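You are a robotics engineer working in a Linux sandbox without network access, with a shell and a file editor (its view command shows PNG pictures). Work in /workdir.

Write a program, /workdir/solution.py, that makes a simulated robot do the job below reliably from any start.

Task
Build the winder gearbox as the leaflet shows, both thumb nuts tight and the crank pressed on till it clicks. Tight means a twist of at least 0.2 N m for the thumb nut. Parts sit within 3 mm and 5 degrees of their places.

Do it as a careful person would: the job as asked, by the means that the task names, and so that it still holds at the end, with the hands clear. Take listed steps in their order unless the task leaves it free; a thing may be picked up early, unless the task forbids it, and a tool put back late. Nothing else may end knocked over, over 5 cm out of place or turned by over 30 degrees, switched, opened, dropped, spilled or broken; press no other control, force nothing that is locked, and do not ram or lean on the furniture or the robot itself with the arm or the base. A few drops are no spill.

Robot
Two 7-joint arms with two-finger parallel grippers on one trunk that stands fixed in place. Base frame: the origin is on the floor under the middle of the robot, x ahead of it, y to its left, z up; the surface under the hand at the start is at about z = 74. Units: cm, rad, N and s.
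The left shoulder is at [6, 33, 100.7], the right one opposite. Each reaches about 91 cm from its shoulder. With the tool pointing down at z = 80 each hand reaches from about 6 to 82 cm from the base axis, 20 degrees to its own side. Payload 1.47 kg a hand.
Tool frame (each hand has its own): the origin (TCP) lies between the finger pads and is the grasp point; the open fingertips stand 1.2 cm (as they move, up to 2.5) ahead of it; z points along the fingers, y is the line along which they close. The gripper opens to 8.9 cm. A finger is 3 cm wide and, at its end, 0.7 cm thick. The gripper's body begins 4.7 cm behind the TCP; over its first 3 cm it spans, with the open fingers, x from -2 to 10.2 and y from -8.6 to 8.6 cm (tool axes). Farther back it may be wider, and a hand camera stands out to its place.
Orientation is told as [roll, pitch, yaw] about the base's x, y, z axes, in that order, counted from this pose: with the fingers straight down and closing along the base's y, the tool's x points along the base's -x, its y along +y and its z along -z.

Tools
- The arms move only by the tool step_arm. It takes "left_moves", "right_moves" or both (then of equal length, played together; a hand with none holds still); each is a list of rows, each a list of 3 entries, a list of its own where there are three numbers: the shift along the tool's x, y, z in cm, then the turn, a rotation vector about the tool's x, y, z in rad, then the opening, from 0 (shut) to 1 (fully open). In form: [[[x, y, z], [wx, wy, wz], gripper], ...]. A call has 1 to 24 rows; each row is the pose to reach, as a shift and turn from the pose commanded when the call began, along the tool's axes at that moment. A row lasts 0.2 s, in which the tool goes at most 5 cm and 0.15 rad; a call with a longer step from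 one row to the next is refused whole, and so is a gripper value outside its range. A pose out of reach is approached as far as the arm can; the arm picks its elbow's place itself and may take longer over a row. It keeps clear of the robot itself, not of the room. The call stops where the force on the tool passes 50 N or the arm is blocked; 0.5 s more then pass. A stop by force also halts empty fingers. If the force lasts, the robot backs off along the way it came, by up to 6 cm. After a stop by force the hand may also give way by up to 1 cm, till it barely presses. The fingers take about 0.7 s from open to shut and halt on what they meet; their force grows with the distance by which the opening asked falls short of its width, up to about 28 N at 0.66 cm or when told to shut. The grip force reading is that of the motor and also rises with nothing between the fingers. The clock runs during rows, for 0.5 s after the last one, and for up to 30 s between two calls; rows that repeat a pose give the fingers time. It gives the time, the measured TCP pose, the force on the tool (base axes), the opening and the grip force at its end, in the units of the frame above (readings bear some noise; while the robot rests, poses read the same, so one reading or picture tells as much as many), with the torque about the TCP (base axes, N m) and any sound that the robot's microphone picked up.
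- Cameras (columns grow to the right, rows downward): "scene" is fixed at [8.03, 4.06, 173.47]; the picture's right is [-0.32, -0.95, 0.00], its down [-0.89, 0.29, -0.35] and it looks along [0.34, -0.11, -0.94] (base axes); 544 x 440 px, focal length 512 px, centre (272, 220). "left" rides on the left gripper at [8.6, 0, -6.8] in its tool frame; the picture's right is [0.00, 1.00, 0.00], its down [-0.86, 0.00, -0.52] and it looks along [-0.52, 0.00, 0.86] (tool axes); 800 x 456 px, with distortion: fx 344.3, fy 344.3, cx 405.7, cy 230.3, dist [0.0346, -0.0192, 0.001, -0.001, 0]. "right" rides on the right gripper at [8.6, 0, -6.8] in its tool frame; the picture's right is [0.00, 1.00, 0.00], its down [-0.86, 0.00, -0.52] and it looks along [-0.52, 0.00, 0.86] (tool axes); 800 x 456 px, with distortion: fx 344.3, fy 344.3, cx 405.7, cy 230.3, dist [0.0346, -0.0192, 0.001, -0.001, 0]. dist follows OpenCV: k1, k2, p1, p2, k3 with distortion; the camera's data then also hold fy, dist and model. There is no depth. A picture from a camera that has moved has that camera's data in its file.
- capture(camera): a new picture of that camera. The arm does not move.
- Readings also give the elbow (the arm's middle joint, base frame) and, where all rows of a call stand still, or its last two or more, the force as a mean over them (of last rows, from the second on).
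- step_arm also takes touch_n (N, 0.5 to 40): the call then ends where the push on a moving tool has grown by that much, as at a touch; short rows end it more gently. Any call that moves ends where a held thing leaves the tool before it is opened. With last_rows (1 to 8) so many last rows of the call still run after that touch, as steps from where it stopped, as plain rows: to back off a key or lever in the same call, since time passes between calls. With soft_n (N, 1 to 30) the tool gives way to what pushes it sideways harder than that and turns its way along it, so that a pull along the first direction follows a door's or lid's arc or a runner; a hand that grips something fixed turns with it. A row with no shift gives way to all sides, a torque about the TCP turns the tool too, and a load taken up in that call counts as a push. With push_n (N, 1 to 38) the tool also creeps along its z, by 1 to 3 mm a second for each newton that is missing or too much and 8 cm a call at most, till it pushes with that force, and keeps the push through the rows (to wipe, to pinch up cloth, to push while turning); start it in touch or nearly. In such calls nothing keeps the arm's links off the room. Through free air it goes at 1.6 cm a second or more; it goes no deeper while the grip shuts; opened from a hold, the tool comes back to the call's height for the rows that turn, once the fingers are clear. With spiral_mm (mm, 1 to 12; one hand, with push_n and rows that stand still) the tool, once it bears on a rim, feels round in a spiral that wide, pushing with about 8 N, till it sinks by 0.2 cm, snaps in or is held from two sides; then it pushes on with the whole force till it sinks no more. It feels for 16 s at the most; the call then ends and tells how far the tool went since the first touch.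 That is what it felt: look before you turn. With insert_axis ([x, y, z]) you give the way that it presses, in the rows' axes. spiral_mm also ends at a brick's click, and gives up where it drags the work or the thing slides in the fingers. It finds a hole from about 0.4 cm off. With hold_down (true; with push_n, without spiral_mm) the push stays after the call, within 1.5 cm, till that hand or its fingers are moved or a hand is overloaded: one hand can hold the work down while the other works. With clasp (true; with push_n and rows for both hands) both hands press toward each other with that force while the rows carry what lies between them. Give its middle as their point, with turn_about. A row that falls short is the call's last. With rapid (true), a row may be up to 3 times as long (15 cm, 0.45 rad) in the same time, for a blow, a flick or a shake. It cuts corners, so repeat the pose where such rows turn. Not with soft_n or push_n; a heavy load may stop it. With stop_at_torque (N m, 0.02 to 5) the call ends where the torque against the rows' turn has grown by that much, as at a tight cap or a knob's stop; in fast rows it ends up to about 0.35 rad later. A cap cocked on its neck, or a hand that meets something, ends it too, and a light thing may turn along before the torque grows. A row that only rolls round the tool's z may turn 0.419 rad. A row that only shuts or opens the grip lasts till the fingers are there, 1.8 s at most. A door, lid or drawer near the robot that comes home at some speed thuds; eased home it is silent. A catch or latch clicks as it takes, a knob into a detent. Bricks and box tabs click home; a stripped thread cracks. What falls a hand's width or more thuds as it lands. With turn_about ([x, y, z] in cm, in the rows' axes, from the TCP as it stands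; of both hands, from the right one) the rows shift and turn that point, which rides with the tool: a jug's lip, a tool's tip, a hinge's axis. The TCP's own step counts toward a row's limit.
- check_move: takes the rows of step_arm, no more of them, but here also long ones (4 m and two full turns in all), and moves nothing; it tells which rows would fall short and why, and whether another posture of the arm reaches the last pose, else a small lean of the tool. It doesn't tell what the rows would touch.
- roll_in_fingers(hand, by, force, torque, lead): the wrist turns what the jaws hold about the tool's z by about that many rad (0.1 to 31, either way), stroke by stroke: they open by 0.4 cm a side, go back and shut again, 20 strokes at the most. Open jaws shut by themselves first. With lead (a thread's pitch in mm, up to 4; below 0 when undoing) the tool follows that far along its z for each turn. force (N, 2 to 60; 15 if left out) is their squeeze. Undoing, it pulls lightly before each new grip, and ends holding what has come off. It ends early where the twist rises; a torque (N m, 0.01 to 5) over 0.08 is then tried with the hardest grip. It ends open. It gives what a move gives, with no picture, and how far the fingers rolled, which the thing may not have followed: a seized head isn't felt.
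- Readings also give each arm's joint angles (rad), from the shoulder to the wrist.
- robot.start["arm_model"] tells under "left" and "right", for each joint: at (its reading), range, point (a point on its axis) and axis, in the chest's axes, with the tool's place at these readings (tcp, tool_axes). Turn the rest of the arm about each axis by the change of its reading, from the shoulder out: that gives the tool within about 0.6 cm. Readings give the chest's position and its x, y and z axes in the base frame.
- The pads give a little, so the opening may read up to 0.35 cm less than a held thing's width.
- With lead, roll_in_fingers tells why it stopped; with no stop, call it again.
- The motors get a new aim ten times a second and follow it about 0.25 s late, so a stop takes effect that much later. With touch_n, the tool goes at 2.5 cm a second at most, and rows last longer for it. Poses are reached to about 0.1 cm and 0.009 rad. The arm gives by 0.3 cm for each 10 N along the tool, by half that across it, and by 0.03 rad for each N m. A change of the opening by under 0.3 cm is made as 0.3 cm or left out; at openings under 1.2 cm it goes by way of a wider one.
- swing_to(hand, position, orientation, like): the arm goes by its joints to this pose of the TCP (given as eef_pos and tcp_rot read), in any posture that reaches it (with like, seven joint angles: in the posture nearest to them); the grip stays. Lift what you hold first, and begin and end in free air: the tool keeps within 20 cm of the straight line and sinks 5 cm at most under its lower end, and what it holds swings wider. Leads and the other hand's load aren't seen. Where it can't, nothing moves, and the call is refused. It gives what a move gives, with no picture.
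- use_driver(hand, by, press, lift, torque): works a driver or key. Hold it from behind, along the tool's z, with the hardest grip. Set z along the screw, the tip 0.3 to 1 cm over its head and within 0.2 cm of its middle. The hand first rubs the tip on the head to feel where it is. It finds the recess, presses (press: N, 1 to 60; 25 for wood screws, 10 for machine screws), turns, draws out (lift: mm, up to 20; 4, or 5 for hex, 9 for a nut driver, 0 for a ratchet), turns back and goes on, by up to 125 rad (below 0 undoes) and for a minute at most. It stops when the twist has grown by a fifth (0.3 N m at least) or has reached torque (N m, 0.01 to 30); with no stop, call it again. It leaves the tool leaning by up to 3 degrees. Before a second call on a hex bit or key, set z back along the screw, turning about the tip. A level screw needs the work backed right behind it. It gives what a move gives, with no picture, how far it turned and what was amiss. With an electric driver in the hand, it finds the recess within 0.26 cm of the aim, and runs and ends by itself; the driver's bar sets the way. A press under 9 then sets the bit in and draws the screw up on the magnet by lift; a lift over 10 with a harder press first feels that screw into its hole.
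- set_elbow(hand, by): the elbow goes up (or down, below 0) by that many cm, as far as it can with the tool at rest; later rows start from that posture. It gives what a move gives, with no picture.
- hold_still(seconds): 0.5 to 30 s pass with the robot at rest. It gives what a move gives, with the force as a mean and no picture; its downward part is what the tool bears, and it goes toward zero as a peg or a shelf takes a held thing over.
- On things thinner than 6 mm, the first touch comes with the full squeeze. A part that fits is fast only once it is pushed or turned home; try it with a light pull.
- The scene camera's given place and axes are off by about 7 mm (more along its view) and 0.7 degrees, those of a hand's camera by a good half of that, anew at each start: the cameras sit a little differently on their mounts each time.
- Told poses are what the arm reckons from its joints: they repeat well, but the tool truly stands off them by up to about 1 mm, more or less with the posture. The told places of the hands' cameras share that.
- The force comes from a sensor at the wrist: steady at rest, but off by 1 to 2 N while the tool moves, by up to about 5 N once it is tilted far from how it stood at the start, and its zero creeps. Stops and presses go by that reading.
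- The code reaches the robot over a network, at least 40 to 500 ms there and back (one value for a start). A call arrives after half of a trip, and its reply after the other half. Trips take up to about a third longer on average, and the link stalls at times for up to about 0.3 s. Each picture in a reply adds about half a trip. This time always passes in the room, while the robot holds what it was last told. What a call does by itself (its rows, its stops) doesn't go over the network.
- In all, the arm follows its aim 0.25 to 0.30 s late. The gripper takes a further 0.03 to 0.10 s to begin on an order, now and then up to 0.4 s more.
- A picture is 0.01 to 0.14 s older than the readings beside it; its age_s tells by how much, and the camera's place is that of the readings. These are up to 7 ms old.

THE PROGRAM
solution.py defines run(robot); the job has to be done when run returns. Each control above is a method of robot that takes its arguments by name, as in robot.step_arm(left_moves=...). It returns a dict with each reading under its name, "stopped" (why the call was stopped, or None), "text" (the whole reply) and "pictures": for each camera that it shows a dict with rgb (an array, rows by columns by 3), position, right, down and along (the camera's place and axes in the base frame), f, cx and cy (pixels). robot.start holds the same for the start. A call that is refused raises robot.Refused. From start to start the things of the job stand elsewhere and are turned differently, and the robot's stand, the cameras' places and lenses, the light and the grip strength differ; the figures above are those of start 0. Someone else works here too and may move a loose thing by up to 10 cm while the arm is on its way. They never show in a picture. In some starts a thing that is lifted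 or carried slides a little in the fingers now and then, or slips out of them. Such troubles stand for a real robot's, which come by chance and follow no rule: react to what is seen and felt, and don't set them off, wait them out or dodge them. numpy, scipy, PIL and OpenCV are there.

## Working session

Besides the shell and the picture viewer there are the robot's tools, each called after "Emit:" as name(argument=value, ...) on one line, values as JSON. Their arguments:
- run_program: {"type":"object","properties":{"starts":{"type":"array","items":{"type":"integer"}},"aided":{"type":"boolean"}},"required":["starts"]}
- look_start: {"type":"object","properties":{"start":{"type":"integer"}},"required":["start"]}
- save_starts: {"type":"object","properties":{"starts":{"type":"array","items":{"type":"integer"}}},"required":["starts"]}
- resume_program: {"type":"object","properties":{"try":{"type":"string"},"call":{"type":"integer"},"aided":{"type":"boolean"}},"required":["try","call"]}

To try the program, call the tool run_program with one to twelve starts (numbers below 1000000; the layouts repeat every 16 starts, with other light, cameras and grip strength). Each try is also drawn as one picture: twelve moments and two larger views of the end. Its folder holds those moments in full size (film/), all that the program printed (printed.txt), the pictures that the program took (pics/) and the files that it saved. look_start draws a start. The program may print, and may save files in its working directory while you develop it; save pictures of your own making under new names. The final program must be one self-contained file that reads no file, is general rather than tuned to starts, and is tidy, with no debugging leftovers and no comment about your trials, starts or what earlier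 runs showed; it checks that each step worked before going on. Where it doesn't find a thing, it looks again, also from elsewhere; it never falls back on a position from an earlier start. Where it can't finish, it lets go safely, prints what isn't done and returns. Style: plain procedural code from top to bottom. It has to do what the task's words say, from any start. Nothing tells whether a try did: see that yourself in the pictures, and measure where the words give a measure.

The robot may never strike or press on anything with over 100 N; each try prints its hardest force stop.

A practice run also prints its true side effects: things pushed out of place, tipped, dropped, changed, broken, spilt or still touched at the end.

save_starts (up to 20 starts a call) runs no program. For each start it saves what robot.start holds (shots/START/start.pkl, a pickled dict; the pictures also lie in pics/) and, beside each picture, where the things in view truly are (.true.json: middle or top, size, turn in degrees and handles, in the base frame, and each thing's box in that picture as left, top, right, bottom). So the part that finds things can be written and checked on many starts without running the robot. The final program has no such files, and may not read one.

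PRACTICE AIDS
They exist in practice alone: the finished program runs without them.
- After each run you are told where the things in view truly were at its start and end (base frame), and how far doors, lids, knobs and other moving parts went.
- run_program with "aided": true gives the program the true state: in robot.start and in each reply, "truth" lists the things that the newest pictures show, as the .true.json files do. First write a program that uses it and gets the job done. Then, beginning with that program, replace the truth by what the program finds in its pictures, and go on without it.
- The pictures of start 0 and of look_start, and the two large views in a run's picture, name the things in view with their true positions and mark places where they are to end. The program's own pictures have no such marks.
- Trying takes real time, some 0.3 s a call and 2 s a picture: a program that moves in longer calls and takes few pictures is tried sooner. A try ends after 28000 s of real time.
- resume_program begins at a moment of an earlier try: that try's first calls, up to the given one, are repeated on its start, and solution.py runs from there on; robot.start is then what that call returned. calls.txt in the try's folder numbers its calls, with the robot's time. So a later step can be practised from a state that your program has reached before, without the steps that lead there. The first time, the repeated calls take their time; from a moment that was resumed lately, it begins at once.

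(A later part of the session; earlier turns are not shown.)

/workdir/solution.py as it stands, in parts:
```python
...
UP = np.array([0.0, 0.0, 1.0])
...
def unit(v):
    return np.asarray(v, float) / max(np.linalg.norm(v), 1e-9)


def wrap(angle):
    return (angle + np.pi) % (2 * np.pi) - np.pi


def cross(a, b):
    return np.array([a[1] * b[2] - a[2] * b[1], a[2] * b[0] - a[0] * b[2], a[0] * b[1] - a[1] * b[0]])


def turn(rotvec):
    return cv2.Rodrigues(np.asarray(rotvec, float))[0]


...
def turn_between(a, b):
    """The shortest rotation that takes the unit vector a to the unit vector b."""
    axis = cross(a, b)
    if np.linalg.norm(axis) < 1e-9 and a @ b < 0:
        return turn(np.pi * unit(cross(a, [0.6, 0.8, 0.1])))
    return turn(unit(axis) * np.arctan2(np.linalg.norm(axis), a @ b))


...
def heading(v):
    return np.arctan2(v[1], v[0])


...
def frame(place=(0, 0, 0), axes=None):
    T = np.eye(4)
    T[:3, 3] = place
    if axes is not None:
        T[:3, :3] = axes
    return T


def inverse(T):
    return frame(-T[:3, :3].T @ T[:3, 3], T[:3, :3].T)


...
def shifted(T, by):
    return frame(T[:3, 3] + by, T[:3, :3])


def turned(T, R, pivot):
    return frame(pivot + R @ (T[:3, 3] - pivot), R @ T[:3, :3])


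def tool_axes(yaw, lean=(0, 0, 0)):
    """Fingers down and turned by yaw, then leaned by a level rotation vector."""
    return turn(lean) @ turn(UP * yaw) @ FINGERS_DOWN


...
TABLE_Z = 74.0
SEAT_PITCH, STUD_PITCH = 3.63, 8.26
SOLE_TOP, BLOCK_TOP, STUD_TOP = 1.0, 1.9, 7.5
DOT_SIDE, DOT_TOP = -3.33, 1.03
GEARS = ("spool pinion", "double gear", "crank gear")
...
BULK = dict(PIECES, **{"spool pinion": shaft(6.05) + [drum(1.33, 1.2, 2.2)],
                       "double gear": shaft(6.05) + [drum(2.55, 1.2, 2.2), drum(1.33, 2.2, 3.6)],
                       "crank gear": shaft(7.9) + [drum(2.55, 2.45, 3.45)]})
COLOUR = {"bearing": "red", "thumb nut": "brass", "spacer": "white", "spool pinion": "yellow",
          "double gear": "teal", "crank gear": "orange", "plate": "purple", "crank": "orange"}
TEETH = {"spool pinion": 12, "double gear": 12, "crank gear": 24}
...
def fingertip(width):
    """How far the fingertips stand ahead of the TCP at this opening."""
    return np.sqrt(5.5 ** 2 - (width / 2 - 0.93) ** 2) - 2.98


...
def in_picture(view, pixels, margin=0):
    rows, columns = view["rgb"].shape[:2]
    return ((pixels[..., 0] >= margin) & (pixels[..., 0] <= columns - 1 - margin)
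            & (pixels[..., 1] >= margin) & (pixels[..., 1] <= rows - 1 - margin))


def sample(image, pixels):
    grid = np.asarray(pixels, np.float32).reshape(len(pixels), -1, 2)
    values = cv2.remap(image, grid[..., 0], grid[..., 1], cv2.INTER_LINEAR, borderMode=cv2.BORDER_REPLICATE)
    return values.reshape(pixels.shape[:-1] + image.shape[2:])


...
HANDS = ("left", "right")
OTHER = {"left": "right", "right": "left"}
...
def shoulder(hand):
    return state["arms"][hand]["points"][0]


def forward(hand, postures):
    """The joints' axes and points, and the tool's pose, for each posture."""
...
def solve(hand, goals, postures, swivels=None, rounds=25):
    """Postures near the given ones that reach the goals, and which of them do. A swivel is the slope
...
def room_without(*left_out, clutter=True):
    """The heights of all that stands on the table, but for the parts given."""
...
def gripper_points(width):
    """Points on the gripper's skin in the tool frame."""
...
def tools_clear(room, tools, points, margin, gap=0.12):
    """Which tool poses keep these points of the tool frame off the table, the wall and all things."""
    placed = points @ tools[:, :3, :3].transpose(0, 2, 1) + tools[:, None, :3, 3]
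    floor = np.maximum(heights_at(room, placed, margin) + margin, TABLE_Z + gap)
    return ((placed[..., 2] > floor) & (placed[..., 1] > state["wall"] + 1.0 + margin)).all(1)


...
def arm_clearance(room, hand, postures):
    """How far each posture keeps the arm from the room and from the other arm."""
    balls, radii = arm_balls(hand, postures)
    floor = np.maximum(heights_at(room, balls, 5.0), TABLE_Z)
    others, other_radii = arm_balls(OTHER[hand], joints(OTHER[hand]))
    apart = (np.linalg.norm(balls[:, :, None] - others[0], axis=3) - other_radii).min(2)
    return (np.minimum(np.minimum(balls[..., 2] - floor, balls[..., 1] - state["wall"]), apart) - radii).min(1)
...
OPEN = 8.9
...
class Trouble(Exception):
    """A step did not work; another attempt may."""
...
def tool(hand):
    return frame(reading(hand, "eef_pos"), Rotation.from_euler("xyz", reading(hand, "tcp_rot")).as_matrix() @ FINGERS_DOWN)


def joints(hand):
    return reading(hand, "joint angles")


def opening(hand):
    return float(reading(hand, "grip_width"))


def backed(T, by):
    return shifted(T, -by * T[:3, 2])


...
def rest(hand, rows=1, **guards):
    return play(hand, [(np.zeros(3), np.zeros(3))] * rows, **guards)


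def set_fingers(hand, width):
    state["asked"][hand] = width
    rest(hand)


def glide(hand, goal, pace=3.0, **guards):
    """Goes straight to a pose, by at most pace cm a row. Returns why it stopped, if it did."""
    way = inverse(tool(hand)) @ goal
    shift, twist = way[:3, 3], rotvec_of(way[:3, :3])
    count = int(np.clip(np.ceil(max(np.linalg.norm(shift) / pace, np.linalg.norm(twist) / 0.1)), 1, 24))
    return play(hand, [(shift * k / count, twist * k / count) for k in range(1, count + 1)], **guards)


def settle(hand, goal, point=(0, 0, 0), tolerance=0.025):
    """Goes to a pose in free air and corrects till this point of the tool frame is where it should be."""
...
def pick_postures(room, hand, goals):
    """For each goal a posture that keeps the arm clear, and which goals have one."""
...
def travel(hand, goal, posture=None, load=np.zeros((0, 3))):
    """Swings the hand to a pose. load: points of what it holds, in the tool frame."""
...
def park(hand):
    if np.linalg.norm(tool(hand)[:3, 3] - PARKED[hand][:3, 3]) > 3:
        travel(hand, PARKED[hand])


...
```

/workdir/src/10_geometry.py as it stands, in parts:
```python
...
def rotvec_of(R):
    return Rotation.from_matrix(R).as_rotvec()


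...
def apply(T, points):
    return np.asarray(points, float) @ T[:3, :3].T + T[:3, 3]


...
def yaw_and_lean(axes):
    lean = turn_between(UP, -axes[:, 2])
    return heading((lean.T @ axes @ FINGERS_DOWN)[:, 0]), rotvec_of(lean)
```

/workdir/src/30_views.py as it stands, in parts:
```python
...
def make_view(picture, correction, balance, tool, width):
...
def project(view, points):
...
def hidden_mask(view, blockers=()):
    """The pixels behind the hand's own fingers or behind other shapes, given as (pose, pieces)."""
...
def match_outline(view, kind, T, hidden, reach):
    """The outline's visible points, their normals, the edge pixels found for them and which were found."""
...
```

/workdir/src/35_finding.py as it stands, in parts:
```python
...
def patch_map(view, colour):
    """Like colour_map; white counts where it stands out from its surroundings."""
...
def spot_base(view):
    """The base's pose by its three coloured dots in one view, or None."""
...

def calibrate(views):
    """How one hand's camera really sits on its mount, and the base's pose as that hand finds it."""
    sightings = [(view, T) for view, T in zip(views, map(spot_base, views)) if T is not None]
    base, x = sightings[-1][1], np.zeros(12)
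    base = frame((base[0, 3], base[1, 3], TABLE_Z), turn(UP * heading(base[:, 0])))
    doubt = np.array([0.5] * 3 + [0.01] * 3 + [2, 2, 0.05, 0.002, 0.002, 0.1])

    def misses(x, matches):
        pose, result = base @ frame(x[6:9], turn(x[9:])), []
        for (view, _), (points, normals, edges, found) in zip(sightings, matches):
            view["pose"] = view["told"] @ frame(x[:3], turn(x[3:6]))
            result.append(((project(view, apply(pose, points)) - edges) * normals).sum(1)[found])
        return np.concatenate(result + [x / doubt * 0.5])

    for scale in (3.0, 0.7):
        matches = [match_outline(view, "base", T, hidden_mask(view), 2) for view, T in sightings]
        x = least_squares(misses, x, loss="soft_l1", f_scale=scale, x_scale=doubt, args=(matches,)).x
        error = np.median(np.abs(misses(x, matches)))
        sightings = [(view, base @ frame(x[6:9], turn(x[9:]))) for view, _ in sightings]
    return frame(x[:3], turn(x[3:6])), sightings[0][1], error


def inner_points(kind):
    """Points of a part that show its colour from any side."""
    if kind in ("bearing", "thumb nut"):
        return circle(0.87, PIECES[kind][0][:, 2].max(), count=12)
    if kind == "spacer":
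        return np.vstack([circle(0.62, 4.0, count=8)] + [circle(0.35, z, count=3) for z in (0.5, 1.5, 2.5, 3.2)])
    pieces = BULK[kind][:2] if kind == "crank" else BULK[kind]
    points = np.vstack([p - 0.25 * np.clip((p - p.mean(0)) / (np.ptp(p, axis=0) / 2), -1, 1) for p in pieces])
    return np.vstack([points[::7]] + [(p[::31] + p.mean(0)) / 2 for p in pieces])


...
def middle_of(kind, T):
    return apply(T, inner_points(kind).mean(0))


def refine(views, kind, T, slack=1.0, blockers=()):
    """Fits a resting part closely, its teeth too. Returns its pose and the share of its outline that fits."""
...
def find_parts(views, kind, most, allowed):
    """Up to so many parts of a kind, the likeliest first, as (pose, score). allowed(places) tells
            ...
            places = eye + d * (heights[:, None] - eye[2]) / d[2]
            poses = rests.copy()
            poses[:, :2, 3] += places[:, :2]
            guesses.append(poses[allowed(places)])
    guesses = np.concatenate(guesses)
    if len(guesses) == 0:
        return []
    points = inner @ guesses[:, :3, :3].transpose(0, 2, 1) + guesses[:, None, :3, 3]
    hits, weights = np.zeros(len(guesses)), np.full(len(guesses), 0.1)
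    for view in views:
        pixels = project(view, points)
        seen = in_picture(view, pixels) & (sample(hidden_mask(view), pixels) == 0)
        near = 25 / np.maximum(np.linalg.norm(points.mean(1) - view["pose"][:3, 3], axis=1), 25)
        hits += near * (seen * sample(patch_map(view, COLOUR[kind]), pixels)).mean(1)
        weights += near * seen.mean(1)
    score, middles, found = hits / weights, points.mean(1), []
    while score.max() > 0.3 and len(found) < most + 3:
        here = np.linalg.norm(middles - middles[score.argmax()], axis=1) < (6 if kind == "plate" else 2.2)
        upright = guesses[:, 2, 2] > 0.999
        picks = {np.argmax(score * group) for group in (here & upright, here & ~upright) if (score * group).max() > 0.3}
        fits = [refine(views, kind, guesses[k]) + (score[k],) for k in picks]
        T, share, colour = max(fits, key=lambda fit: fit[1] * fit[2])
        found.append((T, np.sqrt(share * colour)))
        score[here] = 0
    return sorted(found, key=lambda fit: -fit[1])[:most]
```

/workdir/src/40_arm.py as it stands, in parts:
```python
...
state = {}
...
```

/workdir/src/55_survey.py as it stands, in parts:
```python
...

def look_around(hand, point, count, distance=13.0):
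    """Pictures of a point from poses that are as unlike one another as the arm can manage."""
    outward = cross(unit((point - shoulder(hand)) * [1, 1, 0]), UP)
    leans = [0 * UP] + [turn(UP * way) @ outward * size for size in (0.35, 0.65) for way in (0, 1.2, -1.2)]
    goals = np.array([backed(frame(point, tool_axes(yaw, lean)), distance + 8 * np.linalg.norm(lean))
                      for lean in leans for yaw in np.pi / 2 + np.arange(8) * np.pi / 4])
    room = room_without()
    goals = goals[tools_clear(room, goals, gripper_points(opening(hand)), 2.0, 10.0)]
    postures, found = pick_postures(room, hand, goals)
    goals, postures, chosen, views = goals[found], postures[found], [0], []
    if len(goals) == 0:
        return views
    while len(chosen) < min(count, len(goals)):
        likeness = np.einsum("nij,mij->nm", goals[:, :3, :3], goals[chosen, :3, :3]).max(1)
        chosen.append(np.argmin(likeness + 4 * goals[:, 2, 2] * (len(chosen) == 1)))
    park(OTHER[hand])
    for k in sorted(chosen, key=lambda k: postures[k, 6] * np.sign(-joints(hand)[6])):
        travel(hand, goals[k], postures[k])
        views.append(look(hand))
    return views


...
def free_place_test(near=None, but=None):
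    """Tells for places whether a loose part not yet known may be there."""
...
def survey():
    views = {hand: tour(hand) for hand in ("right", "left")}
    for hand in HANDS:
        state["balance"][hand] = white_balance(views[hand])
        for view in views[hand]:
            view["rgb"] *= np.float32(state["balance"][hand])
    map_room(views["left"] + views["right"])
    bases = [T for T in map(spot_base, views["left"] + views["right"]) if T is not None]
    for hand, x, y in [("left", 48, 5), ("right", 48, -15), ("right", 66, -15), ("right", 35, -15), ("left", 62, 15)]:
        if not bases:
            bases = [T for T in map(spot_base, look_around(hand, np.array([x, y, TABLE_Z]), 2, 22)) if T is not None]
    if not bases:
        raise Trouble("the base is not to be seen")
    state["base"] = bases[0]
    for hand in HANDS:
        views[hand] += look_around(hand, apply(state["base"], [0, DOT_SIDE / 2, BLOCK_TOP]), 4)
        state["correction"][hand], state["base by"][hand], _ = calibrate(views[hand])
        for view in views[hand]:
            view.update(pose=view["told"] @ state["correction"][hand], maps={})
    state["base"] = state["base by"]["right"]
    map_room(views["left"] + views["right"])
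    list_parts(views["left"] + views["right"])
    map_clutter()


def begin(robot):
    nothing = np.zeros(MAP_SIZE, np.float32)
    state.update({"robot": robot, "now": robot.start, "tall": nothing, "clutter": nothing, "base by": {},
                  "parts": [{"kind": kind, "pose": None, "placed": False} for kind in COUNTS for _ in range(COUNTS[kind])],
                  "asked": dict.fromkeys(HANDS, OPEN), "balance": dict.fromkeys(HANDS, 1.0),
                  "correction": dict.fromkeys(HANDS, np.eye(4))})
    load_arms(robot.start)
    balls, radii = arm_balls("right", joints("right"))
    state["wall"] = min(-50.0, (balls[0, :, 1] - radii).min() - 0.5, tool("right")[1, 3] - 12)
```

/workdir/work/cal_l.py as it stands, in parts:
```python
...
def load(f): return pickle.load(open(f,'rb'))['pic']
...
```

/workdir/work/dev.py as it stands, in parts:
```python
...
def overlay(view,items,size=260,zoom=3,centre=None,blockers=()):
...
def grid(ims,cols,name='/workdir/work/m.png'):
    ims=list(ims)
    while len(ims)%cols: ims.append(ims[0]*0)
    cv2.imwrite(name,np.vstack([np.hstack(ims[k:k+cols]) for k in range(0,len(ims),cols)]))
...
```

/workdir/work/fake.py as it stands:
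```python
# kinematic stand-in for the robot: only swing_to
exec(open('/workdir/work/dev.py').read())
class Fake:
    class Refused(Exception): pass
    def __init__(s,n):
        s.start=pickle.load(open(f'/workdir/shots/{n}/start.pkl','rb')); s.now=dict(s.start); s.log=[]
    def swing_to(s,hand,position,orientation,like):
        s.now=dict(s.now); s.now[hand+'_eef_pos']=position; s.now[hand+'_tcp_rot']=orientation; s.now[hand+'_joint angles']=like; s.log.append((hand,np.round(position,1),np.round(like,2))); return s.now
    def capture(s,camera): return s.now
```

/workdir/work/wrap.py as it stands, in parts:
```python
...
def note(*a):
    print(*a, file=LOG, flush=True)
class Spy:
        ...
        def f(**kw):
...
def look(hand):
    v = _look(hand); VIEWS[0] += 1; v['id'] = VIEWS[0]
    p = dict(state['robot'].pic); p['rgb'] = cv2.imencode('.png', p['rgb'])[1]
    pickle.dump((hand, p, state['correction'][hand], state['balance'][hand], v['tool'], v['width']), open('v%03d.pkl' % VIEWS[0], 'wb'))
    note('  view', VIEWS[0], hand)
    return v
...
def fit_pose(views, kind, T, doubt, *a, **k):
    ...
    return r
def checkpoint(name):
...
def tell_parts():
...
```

```bash
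cd /workdir && cat >> work/dev.py <<'E'
def load_view(d,k,C=None,B=None):
    hand,p,c,b,T,w=pickle.load(open(f'{d}/v{k:03d}.pkl','rb')); p['rgb']=cv2.imdecode(p['rgb'],1)
    v=make_view(p,c if C is None else C[hand],b if B is None else B[hand],T,w); v['hand']=hand; v['id']=k; return v
def load_ck(d,name):
    s,calls,nv=pickle.load(open(f'{d}/ck_{name}.pkl','rb')); state.update(s); return nv
def all_views(d):
    n=load_ck(d,'survey'); return [load_view(d,k,state['correction'],state['balance']) for k in range(1,n+1)]
E
cat > /tmp/t.py <<'E'
exec(open('/workdir/work/dev.py').read())
ims=[]
for d in ('runs/010_start0','runs/010_start22'):
  for v in all_views(d):
    T=spot_base(v)
    if T is None: continue
    B=state['base by'][v['hand']]; m=match_outline(v,'base',B,hidden_mask(v),2); r=((project(v,apply(B,m[0]))-m[2])*m[1]).sum(1)[m[3]]
    print(d[-7:],v['id'],v['hand'],'yaw/lean',np.round(yaw_and_lean(v['tool'][:3,:3])[0],2),np.round(np.linalg.norm(yaw_and_lean(v['tool'][:3,:3])[1]),2),T[:3,3],rotvec_of(T[:3,:3]),len(r),np.round(np.median(np.abs(r)),2))
    if v['id'] in (9,11,14,15) and d.endswith('t0'): ims.append(overlay(v,[('base',B)],380,2))
grid(ims,2)
E
python3 /tmp/t.py
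```

```text
_start0 1 right yaw/lean 1.57 0.0 [48.391 -6.977 73.967] [ 0.    -0.002 -1.573] 60 0.14
_start0 2 right yaw/lean -0.1 0.0 [48.362 -7.011 74.018] [ 0.002  0.001 -1.572] 81 0.12
_start0 7 left yaw/lean 0.1 0.0 [48.451 -6.987 73.983] [ 0.    -0.003 -1.571] 86 0.1
_start0 9 left yaw/lean -0.01 0.65 [48.464 -7.068 73.966] [ 0.004 -0.009 -1.572] 120 0.22
_start0 10 left yaw/lean 1.57 0.0 [48.501 -6.989 73.914] [ 0.007  0.003 -1.569] 147 0.27
_start0 11 left yaw/lean 3.14 0.65 [48.481 -7.044 73.917] [-0.002 -0.003 -1.572] 131 0.2
_start0 12 left yaw/lean -1.57 0.0 [48.5   -6.988 73.988] [ 0.003 -0.009 -1.571] 149 0.19
_start0 13 right yaw/lean 0.0 0.65 [48.392 -6.962 74.002] [ 0.007 -0.003 -1.57 ] 118 0.15
_start0 14 right yaw/lean 1.57 0.35 [48.414 -7.001 73.962] [ 0.002  0.003 -1.571] 127 0.13
_start0 15 right yaw/lean 3.14 0.65 [48.379 -6.993 74.011] [-0.001  0.002 -1.572] 129 0.14
_start0 16 right yaw/lean -1.57 0.34 [48.39  -6.996 74.018] [-0.002 -0.001 -1.573] 138 0.1
start22 2 right yaw/lean -0.1 0.01 [68.428 -7.084 74.025] [ 0.001 -0.001 -1.571] 60 0.17
start22 9 left yaw/lean 0.0 0.65 [68.569 -6.931 74.106] [-0.005 -0.008 -1.555] 125 0.29
start22 10 left yaw/lean 1.57 0.35 [68.52  -6.989 74.076] [-0.004 -0.    -1.554] 143 0.23
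start22 11 left yaw/lean -3.14 0.65 [68.532 -6.948 74.086] [-0.008 -0.007 -1.555] 130 0.15
start22 12 left yaw/lean -1.58 0.35 [68.5   -6.982 74.143] [-0.005 -0.005 -1.555] 131 0.21
start22 13 right yaw/lean 0.0 0.65 [68.414 -7.091 74.051] [ 0.004 -0.004 -1.568] 120 0.14
start22 14 right yaw/lean 1.57 0.0 [68.43  -7.062 74.019] [ 0.008 -0.003 -1.571] 151 0.16
start22 15 right yaw/lean 3.14 0.65 [68.437 -7.087 73.996] [-0.     0.002 -1.57 ] 125 0.17
start22 16 right yaw/lean -1.57 0.0 [68.424 -7.07  74.07 ] [ 0.003 -0.007 -1.571] 148 0.19
```

View /workdir/work/m.png

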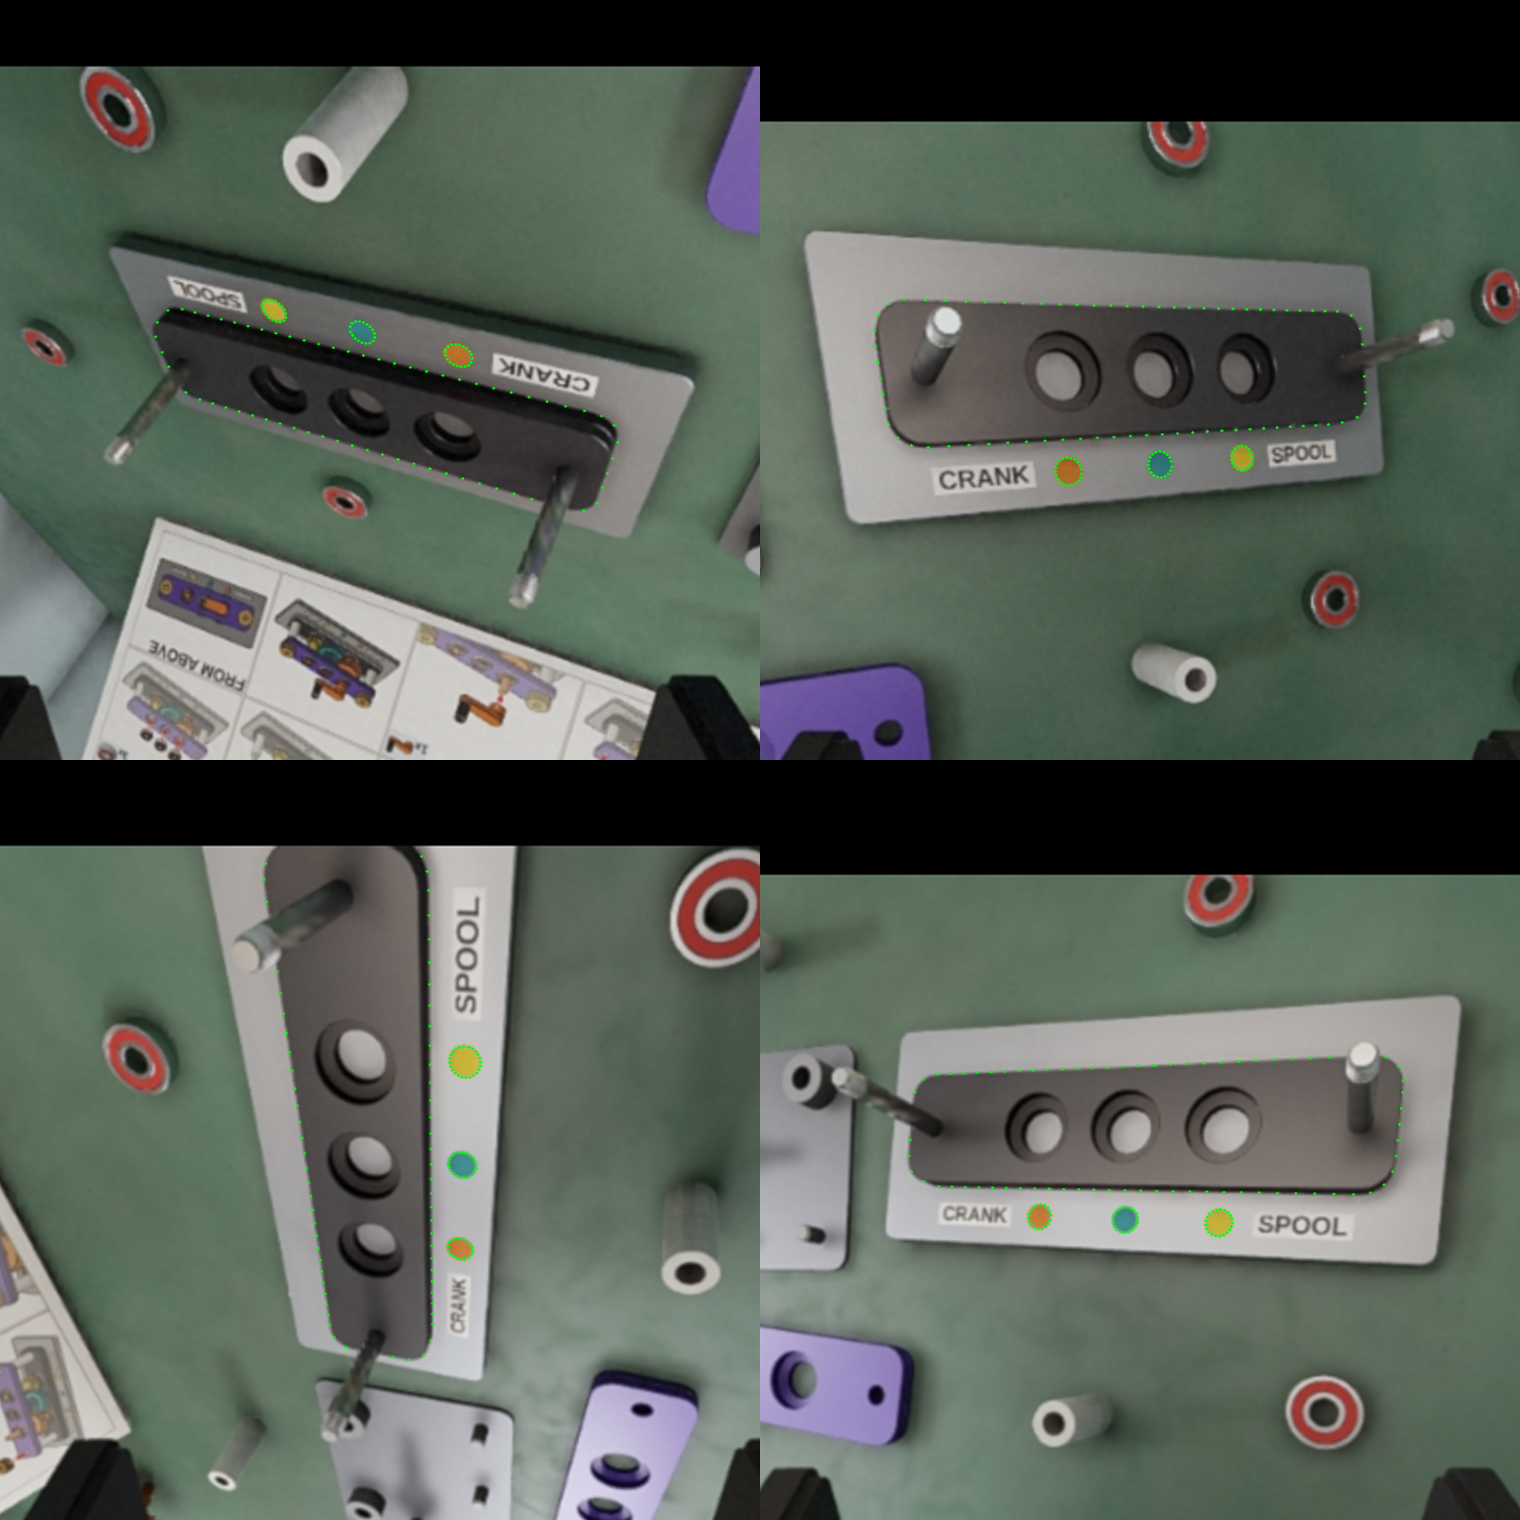

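```bash
cd /workdir && python3 - <<'E'
s=open('src/35_finding.py').read()
a=s.index('def calibrate'); b=s.index('def inner_points')
s=s[:a]+'''def calibrate(views):
    """How one hand's camera really sits on its mount, and the base's pose as that hand finds it."""
    sightings = [(view, T) for view, T in zip(views, map(spot_base, views)) if T is not None]
    if len(sightings) < 3:
        return None
    first, x = sightings[-1][1], np.zeros(9)
    doubt = np.array([0.5] * 3 + [0.006] * 3 + [2, 2, 0.1])

    def poses(x):
        return (frame(x[:3], turn(x[3:6])),
                frame((first[0, 3] + x[6], first[1, 3] + x[7], TABLE_Z), turn(UP * (heading(first[:, 0]) + x[8]))))

    def misses(x, matches):
        (correction, base), result = poses(x), [3 * x / doubt]
        for (view, _), (points, normals, edges, found) in zip(sightings, matches):
            pixels = project(dict(view, pose=view["told"] @ correction), apply(base, points))
            result.append(((pixels - edges) * normals).sum(1)[found])
        return np.concatenate(result)

    matches = [match_outline(view, "base", T, hidden_mask(view), 2) for view, T in sightings]
    return poses(least_squares(misses, x, loss="soft_l1", x_scale=doubt, args=(matches,)).x)


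'''+s[b:]
a=s.index('    hits, weights = '); b=s.index('        T, share, colour = max')
s=s[:a]+'''    hits, sights = [], []
    for view in views:
        pixels = project(view, points)
        near = 25 / np.maximum(np.linalg.norm(points.mean(1) - view["pose"][:3, 3], axis=1), 25)
        seen = near[:, None] * in_picture(view, pixels) * (sample(hidden_mask(view), pixels) == 0)
        hits.append((seen * sample(patch_map(view, COLOUR[kind]), pixels)).mean(1))
        sights.append(seen.mean(1))
    score, middles, found = np.sum(hits, 0) / (np.sum(sights, 0) + 0.1), points.mean(1), []
    while score.max() > 0.3 and len(found) < most + 3:
        here = np.linalg.norm(middles - middles[score.argmax()], axis=1) < (6 if kind == "plate" else 2.2)
        best_views = [views[k] for k in np.argsort([-hit[score.argmax()] for hit in hits])[:4]]
        upright = guesses[:, 2, 2] > 0.999
        picks = {np.argmax(score * group) for group in (here & upright, here & ~upright) if (score * group).max() > 0.3}
        fits = [refine(best_views, kind, guesses[k]) + (score[k],) for k in picks]
'''+s[b:]
open('src/35_finding.py','w').write(s)

s=open('src/55_survey.py').read()
s=s.replace('''    goals = np.array([backed(frame(point, tool_axes(yaw, lean)), distance + 8 * np.linalg.norm(lean))
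                      for lean in leans for yaw in np.pi / 2 + np.arange(8) * np.pi / 4])''','''    goals = np.array([frame(point, tool_axes(yaw, lean)) @ frame((0, aside, -distance - 8 * np.linalg.norm(lean)))
                      for lean in leans for yaw in np.pi / 2 + np.arange(8) * np.pi / 4 for aside in (-spread, spread)])''')
s=s.replace("def look_around(hand, point, count, distance=13.0):","def look_around(hand, point, count, distance=13.0, spread=0.0):")
s=s.replace('''        likeness = np.einsum("nij,mij->nm", goals[:, :3, :3], goals[chosen, :3, :3]).max(1)
''','''        likeness = np.einsum("nij,mij->nm", goals[:, :3, :3], goals[chosen, :3, :3]).max(1)
        likeness += 0.02 * (-1) ** len(chosen) * np.einsum("ni,ni->n", goals[:, :3, 1], goals[:, :3, 3] - point)
''')
a=s.index('        views[hand] += look_around'); b=s.index('        for view in views[hand]:\n            view.update')
s=s[:a]+'''        for distance in (14, 17, 21):
            views[hand] += look_around(hand, apply(state["base"], [0, DOT_SIDE / 2, BLOCK_TOP]), 4, distance, 6.0)
            found = calibrate(views[hand])
            if found:
                break
        else:
            raise Trouble(f"the {hand} camera does not find the base")
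        state["correction"][hand], state["base by"][hand] = found
'''+s[b:]
open('src/55_survey.py','w').write(s)
E
cat > src/60_fetching.py <<'E'
# ---------------------------------------------------------------------------------------------
# Taking a part, and getting it upright into a hand that can fit it
# ---------------------------------------------------------------------------------------------

# From above: the part's width between the fingers, and the fingertips' height over its underside.
TOP_GRIPS = {"bearing": (2.6, 0.22), "thumb nut": (2.7, 0.3), "spacer": (1.6, 2.0), "spool pinion": (1.4, 3.2),
             "double gear": (0.97, 4.7), "crank gear": (0.97, 4.9), "plate": (4.4, 0.15), "crank": (2.0, 0.5)}
# A part that lies: its width between the fingers, and the point between them.
SIDE_GRIPS = {"spacer": (1.6, (0, 0, 0.2)), "spool pinion": (2.7, (0, 0, 1.1)), "double gear": (5.15, (0, 0, 1.7)),
              "crank gear": (5.15, (0, 0, 2.95)), "crank": (1.44, (4.2, 0, 3.9))}
PLAY = 1.3
HOVER = 11.0


def height_of(kind):
    return np.vstack(BULK[kind])[:, 2].max()


def lies(kind, T):
    return kind == "crank" or T[2, 2] < 0.45


def top_grip(kind, spin, pitch=0.0, along=0.0):
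    """The tool's pose in the part's frame: turned by spin about its axis, and pitched about the closing line."""
    width, tips = TOP_GRIPS[kind]
    rise = max(tips + 0.5 * np.tan(abs(pitch)) * (kind in GEARS), 0.15 + 0.6 * np.sin(abs(pitch)))
    aside = np.clip(-2.6 * pitch, -0.9, 0.9) if height_of(kind) < 2 else 0.0
    rise += 0.9 * np.sin(abs(pitch)) * (kind == "plate")
    return (frame((along, 0, rise), tool_axes(spin) @ turn([0, pitch, 0]))
            @ frame((aside * (kind != "plate"), 0, -fingertip(width))))


def grip_choices(kind, T):
    """The ways to take a part that rests at T, as (tool pose, width, whether it is then held ready to fit)."""
    if lies(kind, T):
        width, point = SIDE_GRIPS[kind]
        middle, choices = apply(T, point), []
        floor = apply(T, np.vstack(BULK[kind]))[:, 2].min()
        for pitch in (0, 0.25, -0.25, 0.5, -0.5):
            for yaw in heading(T[:3, 2]) + np.array([0, np.pi]):
                axes = tool_axes(yaw) @ turn([0, pitch, 0])
                depth = min(1.1, (middle[2] - max(floor, TABLE_Z) - 0.2 - 1.5 * abs(np.sin(pitch))) / np.cos(pitch))
                if depth > 0.35:
                    choices.append((backed(frame(middle, axes), fingertip(width) - depth), width, False))
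        return choices
    spins = (0, np.pi) if kind == "plate" else np.arange(24) * np.pi / 12
    grips = [(T @ top_grip(kind, spin, pitch), TOP_GRIPS[kind][0], pitch == 0) for spin in spins
             for pitch in (0, 0.15, -0.15, 0.3, -0.3, 0.45, -0.45, 0.6, -0.6, 0.8, -0.8)]
    return [grip for grip in grips if grip[0][2, 2] < -0.55]


def reachable(room, hand, goals, widths, margin, back=HOVER):
    """Which goals the hand can go to along its fingers, and for those the posture at the beginning of that way."""
    good = np.ones(len(goals), bool)
    for width, by in [(w, 0) for w in widths] + [(widths[-1], back * k / 3) for k in (1, 2, 3)]:
        good[good] = tools_clear(room, goals[good] @ frame((0, 0, -by)), gripper_points(width), margin, 0.05)
    postures = np.zeros((len(goals), 7))
    if good.any():
        low, found = pick_postures(room, hand, goals[good])
        high, also = solve(hand, goals[good] @ frame((0, 0, -back)), low, forward(hand, low)[0][:, 3, 2])
        postures[good] = high
        good[good] = found & also & (arm_clearance(room, hand, high) > 1.0)
    return good, postures


def fitting_poses(hand, kind, place):
    """The tool's poses with a part, held from above, in its place (base frame), and postures above them."""
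    spins = (0.0,) if kind == "crank" else (0.0, np.pi)
    goals = np.array([state["base by"][hand] @ frame(place) @ top_grip(kind, spin) for spin in spins])
    room = {0: np.maximum(state["tall"], state["clutter"])}
    good, postures = reachable(room, hand, goals, [OPEN / 2], 0.5, 9.0)
    return goals[good], postures[good]


def grip_options(part, fitters):
    """All ways to take a part that are in reach and clear, the best first, as (hand, tool pose, width, posture,
    what must follow)."""
    kind = part["kind"]
    choices = grip_choices(kind, part["pose"])
    goals, width = np.array([c[0] for c in choices]), choices[0][1]
    options = {}
    for doubt, (clutter, margin) in enumerate([(True, 1.25), (True, 0.5), (False, 0.5), (False, 0.25)]):
        room = room_without(part, clutter=clutter)
        for hand in HANDS:
            good, postures = reachable(room, hand, goals, [width, width + PLAY], margin)
            for k in np.flatnonzero(good):
                if choices[k][2] and hand in fitters:
                    sequel = "fit"
                else:
                    sequel = "hand over" if lies(kind, part["pose"]) and OTHER[hand] in fitters else "put down"
                cost = ({"fit": 0, "hand over": 0, "put down": 12}[sequel] + 2.0 * doubt + 5 * np.arccos(min(1, -goals[k, 2, 2]))
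                        + 0.25 * np.abs(postures[k] - joints(hand)).max() + 0.5 * abs(abs(postures[k, 6]) - 1.5)
                        + 0.04 * np.linalg.norm(goals[k, :3, 3] - shoulder(hand)))
                options.setdefault((hand, k), (cost, hand, goals[k], width, postures[k], sequel))
        if any(option[-1] != "put down" for option in options.values()):
            break
    return sorted(options.values(), key=lambda option: option[0])


def neighbours(part):
    return [(p["pose"], BULK[p["kind"]]) for p in state["parts"]
            if p is not part and p["pose"] is not None and p["pose"][2, 3] + height_of(p["kind"]) > TABLE_Z + 3]


def carried_along(kind, grip, old, new):
    """The grip that was planned on a part at pose old, for the part at pose new."""
    if kind in ("plate", "crank"):
        swing = turn(UP * wrap(heading(new[:3, 0]) - heading(old[:3, 0])))
    else:
        swing = np.eye(3) if old[2, 2] > 0.999 else turn_between(old[:3, 2], new[:3, 2])
        if lies(kind, old):
            swing = turn(UP * wrap(heading(new[:3, 2]) - heading(old[:3, 2])))
    point = SIDE_GRIPS[kind][1] if lies(kind, old) else (0, 0, TOP_GRIPS[kind][1])
    return shifted(turned(grip, swing, apply(old, point)), apply(new, point) - apply(old, point))


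def check_place(part, views):
    """Makes sure that a loose part is where it was. If it has been moved, finds it and raises Trouble."""
    kind, old = part["kind"], part["pose"]
    T, share = refine(views, kind, old, 0.4)
    if share > 0.5 and refine(views[-1:], kind, T, 0.05)[1] > 0.45:
        part["pose"] = T
        return
    found = find_parts(views[-1:], kind, 1, free_place_test(middle_of(kind, old), part))
    part["pose"] = found[0][0] if found and found[0][1] > 0.55 else None
    raise Trouble(f"the {kind} is not where it was")


def grasp(hand, part, width):
    """Shuts the fingers on a part and notes how it sits in them."""
    set_fingers(hand, 0)
    if not -0.45 < opening(hand) - width < 0.25:
        found = opening(hand)
        set_fingers(hand, min(OPEN, max(found, width) + PLAY))
        raise Trouble(f"the fingers met {found:.1f} cm where the {part['kind']} has {width:.1f}")
    held = inverse(tool(hand)) @ part["pose"]
    point = TOP_GRIPS[part["kind"]][1] * UP if held[2, 2] < -0.6 else SIDE_GRIPS[part["kind"]][1]
    closing = unit(np.cross([0, 1, 0], held[:3, 2]))
    held = turned(held, turn_between(held[:3, 2], unit(held[:3, 2] * [1, 0, 1])), apply(held, point))
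    held[1, 3] -= apply(held, point)[1]
    state["held"][hand] = {"part": part, "pose": held, "width": opening(hand)}
    part["pose"] = None


def load_of(hand):
    held = state["held"][hand]
    return apply(held["pose"], np.vstack(BULK[held["part"]["kind"]])[::3])


def pick_up(hand, part, grip, width, posture):
    kind, planned = part["kind"], part["pose"]
    park(OTHER[hand])
    set_fingers(hand, width + PLAY)
    travel(hand, backed(grip, HOVER), posture)
    views = [look(hand)]
    check_place(part, views)
    reach = (apply(inverse(grip) @ planned, np.vstack(BULK[kind]))[:, 2]).min()
    near = min(fingertip(width) - reach + 2.2, HOVER - 2)
    glide(hand, backed(carried_along(kind, grip, planned, part["pose"]), near))
    views.append(look(hand))
    check_place(part, views)
    grip = carried_along(kind, grip, planned, part["pose"])
    settle(hand, backed(grip, near - 1.6), (0, 0, fingertip(width)), 0.05)
    if glide(hand, grip, 0.25, touch_n=3):
        glide(hand, backed(grip, near))
        raise Trouble(f"the fingers met something at the {kind}")
    grasp(hand, part, width)
    glide(hand, shifted(tool(hand), 3.5 * UP), 1.2)
E
cat > src/70_fitting.py <<'E'
# ---------------------------------------------------------------------------------------------
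# Fitting the parts
# ---------------------------------------------------------------------------------------------

def see_held(hand, view):
    """Measures how the part now sits in the fingers."""
    held = state["held"][hand]
    kind, fits = held["part"]["kind"], []
    for phase in np.arange(0, 2 * np.pi / TEETH[kind] - 0.01, np.pi / 24) if kind in TEETH else [0.0]:
        guess = view["tool"] @ held["pose"] @ frame(axes=turn(UP * phase))
        doubt = (0.2, 0.05, 0.1, 0.003, 0.02, 0.1 if kind in TEETH else 0.005)
        fits.append(fit_pose([view], kind, guess, doubt, (6, 3, 2, 2), view["tool"][:3, :3], apply(view["tool"], [0, 0, 1.8])))
    T, share, _ = max(fits, key=lambda fit: fit[1])
    note("   held", kind, share, held["pose"][:3, 3], (inverse(view["tool"]) @ T)[:3, 3], held["pose"][:3, 2], (inverse(view["tool"]) @ T)[:3, 2])
    if share < 0.4:
        raise Trouble(f"the {kind} does not sit in the fingers as it should")
    held["pose"] = inverse(view["tool"]) @ T


def see_base(hand, view):
    """The base's pose as this very picture shows it."""
    held = state["held"].get(hand)
    blockers = [(p["pose"], BULK[p["kind"]]) for p in state["parts"] if p["placed"] and p["kind"] != "bearing"]
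    if held:
        blockers.append((view["tool"] @ held["pose"], BULK[held["part"]["kind"]]))
    T, share, count = fit_pose([view], "base", state["base by"][hand], (0.1, 0.1, 0.02, 0, 0, 0.003), (4, 2, 2), blockers=blockers)
    note("   base", share, count, T[:3, 3] - state["base by"][hand][:3, 3], rotvec_of(T[:3, :3] @ state["base by"][hand][:3, :3].T))
    return T if share > 0.5 else state["base by"][hand]


def goal_for(hand, target, nominal):
    """The tool's pose that puts the held part at the target, with the tool turned much as in nominal."""
    held = state["held"][hand]
    axes = turn_between(nominal[:3, :3] @ held["pose"][:3, 2], target[:3, 2]) @ nominal[:3, :3]
    if held["part"]["kind"] in ("plate", "crank"):
        off = heading(target[:3, 0]) - heading(axes @ held["pose"][:3, 0])
        axes = turn(UP * wrap(2 * off) / 2) @ axes
    return frame(target[:3, 3] - axes @ held["pose"][:3, 3], axes)


def bring_over(hand, place, entry):
    """Carries the held part to just above the height at which it enters, lined up by a picture.
    Returns the tool's pose with the part in its place."""
    held = state["held"][hand]
    goals, postures = fitting_poses(hand, held["part"]["kind"], place)
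    k = np.argmin(np.abs(postures - joints(hand)).max(1) + 9 * (np.linalg.norm(apply(goals[0], [8.6, 0, 0])[:2] - state["base"][:2, 3]) > 14) * np.array([1, -1])[:len(goals)])
    goal = goal_for(hand, state["base by"][hand] @ frame(place), goals[k])
    high = shifted(goal, UP * max(entry + 2.5, 10.2 - place[2]))
    posture = solve(hand, high, postures[k], forward(hand, postures[k])[0][:, 3, 2])[0][0]
    travel(hand, high, posture, load_of(hand))
    if 10.2 - place[2] > entry + 2.5:
        glide(hand, shifted(goal, UP * (entry + 2.5)))
    view = look(hand)
    see_held(hand, view)
    goal = goal_for(hand, see_base(hand, view) @ frame(place), goals[k])
    settle(hand, shifted(goal, UP * (entry + 0.3)), held["pose"][:3, 3])
    return goal


def lower(hand, z, pace=0.1, force=4):
    """Goes straight down to a height of the TCP, or till it touches. Returns how far it is still above."""
    here = tool(hand)
    glide(hand, shifted(here, UP * (z - here[2, 3])), pace, touch_n=force)
    return tool(hand)[2, 3] - z


def let_go(hand, T, placed):
    held = state["held"].pop(hand)
    held["part"].update(pose=T, placed=placed)
    set_fingers(hand, held["width"] + PLAY)


def rise(hand, by):
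    glide(hand, shifted(tool(hand), UP * by))


def fetch(kind, place):
    fitters = [hand for hand in HANDS if len(fitting_poses(hand, kind, place)[0])]
    for attempt in range(4):
        options = [(grip_options(p, fitters)[:1], p) for p in state["parts"] if p["kind"] == kind and not p["placed"] and p["pose"] is not None]
        (option,), part = min([o for o in options if o[0]], key=lambda o: o[0][0][0])
        cost, hand, grip, width, posture, sequel = option
        note("FETCH", kind, part["pose"][:3, 3], hand, sequel, cost, yaw_and_lean(grip[:3, :3]))
        try:
            pick_up(hand, part, grip, width, posture)
            return hand
        except Trouble as trouble:
            note("TROUBLE", trouble)
E
sed -i 's/"base by": {},/"base by": {}, "held": {},/' src/55_survey.py
cat > work/e4.py <<'E'
def run(robot):
    robot=Spy(robot); begin(robot); survey(); checkpoint('survey'); tell_parts()
    for h in HANDS: note(h,state['correction'][h][:3,3],rotvec_of(state['correction'][h][:3,:3]),state['base by'][h][:3,3],rotvec_of(state['base by'][h][:3,:3]))
    try:
        for k,x in enumerate((SEAT_PITCH,0,-SEAT_PITCH)):
            place=(x,0,1.5); hand=fetch('bearing',place); goal=bring_over(hand,place,0.4)
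            left=lower(hand,goal[2,3]-0.1); note('left',left-0.1)
            if left>0.42: rest(hand,2,push_n=12,spiral_mm=3); note('after spiral',tool(hand)[:3,3]-goal[:3,3])
            let_go(hand,state['base']@frame(place),True); rise(hand,3); look(hand)
            set_fingers(hand,0.9)
            g=state['base by'][hand]@frame((x,0,2.3+fingertip(0.9)),state['base'][:3,:3].T@goal[:3,:3])
            glide(hand,shifted(g,UP*0.8)); note('touch',lower(hand,g[2,3]-0.5,force=3)-0.5)
            rest(hand,6,push_n=28); note('pushed',tool(hand)[2,3]-g[2,3]); rise(hand,7)
        checkpoint('bearings')
    except Exception: note(traceback.format_exc())
E
cat src/*.py work/wrap.py work/e4.py > solution.py
cat > /tmp/t.py <<'E'
exec(open('/workdir/work/fake.py').read())
d='runs/010_start0'; load_ck(d,'survey'); f=Fake(0); state.update(robot=f,now=f.start,held={})
for kind,place in [('bearing',(3.63,0,1.5)),('spool pinion',(3.63,0,1.4)),('plate',(0,0,5.9)),('crank',(-3.63,0,8)),('thumb nut',(8.26,0,6.8))]:
    t=time.time(); fit=[h for h in HANDS if len(fitting_poses(h,kind,place)[0])]
    for p in state['parts']:
        if p['kind']==kind:
            o=grip_options(p,fit); print(kind,fit,p['pose'][:3,3],len(o),o and (round(o[0][0],1),o[0][1],o[0][2][:3,3],yaw_and_lean(o[0][2][:3,:3]),o[0][5]),round(time.time()-t,1))
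for pitch in(0.3,-0.3,0.6): G=top_grip('bearing',0,pitch); print(apply(G,[(1.5,0,fingertip(2.6)),(-1.5,0,fingertip(2.6))]))
E
python3 /tmp/t.py
```

```text
bearing ['left', 'right'] [ 38.626 -14.892  73.907] 24 (np.float64(2.8), 'left', array([ 38.625, -14.892,  76.635]), (np.float64(0.5235987755995716), array([-0.   , -0.001,  0.   ])), 'fit') 0.1
bearing ['left', 'right'] [57.478 -9.391 73.923] 27 (np.float64(3.1), 'right', array([57.476, -9.391, 76.651]), (np.float64(2.356194490191146), array([-0.   , -0.001,  0.   ])), 'fit') 0.2
bearing ['left', 'right'] [ 32.14  -27.664  74.032] 46 (np.float64(1.8), 'right', array([ 32.14 , -27.663,  76.759]), (np.float64(1.5707963267951766), array([-0.001, -0.   ,  0.   ])), 'fit') 0.3
bearing ['left', 'right'] [ 44.881 -30.938  73.879] 23 (np.float64(2.7), 'right', array([ 44.88 , -30.936,  76.607]), (np.float64(1.570796326794006), array([-0.001, -0.001,  0.   ])), 'fit') 0.5
bearing ['left', 'right'] [ 51.847 -26.319  73.947] 23 (np.float64(2.6), 'right', array([ 51.844, -26.317,  76.674]), (np.float64(1.5707963267951806), array([-0.001, -0.001,  0.   ])), 'fit') 0.8
bearing ['left', 'right'] [ 31.865 -36.526  73.854] 23 (np.float64(1.8), 'right', array([ 31.865, -36.525,  76.582]), (np.float64(1.3089969389960059), array([-0.,  0.,  0.])), 'fit') 1.0
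spool pinion ['left', 'right'] [47.446 18.331 74.324] 71 (np.float64(2.3), 'left', array([47.44 , 18.33 , 80.039]), (np.float64(1.226637621975299), array([ 0.   , -0.001,  0.   ])), 'fit') 0.2
plate ['left', 'right'] [37.352 11.986 73.942] 31 (np.float64(4.4), 'left', array([37.353, 11.985, 76.463]), (np.float64(1.5318162596225204), array([0.   , 0.001, 0.   ])), 'fit') 0.2
crank ['left', 'right'] [35.041 29.661 74.983] 4 (np.float64(2.3), 'left', array([30.84 , 25.767, 76.716]), (np.float64(-0.07482145703303568), array([0., 0., 0.])), 'hand over') 0.1
thumb nut ['left', 'right'] [ 47.714 -43.151  73.965] 0 [] 0.2
thumb nut ['left', 'right'] [28.022 -6.09  73.947] 24 (np.float64(2.3), 'left', array([28.023, -6.088, 76.751]), (np.float64(0.523598775599057), array([-0.001,  0.   ,  0.   ])), 'fit') 0.3
[[-0.688  0.     0.54 ]
 [ 2.178  0.    -0.346]]
[[-2.178  0.    -0.346]
 [ 0.688  0.     0.54 ]]
[[-0.495  0.     0.828]
 [ 1.981  0.    -0.866]]
```

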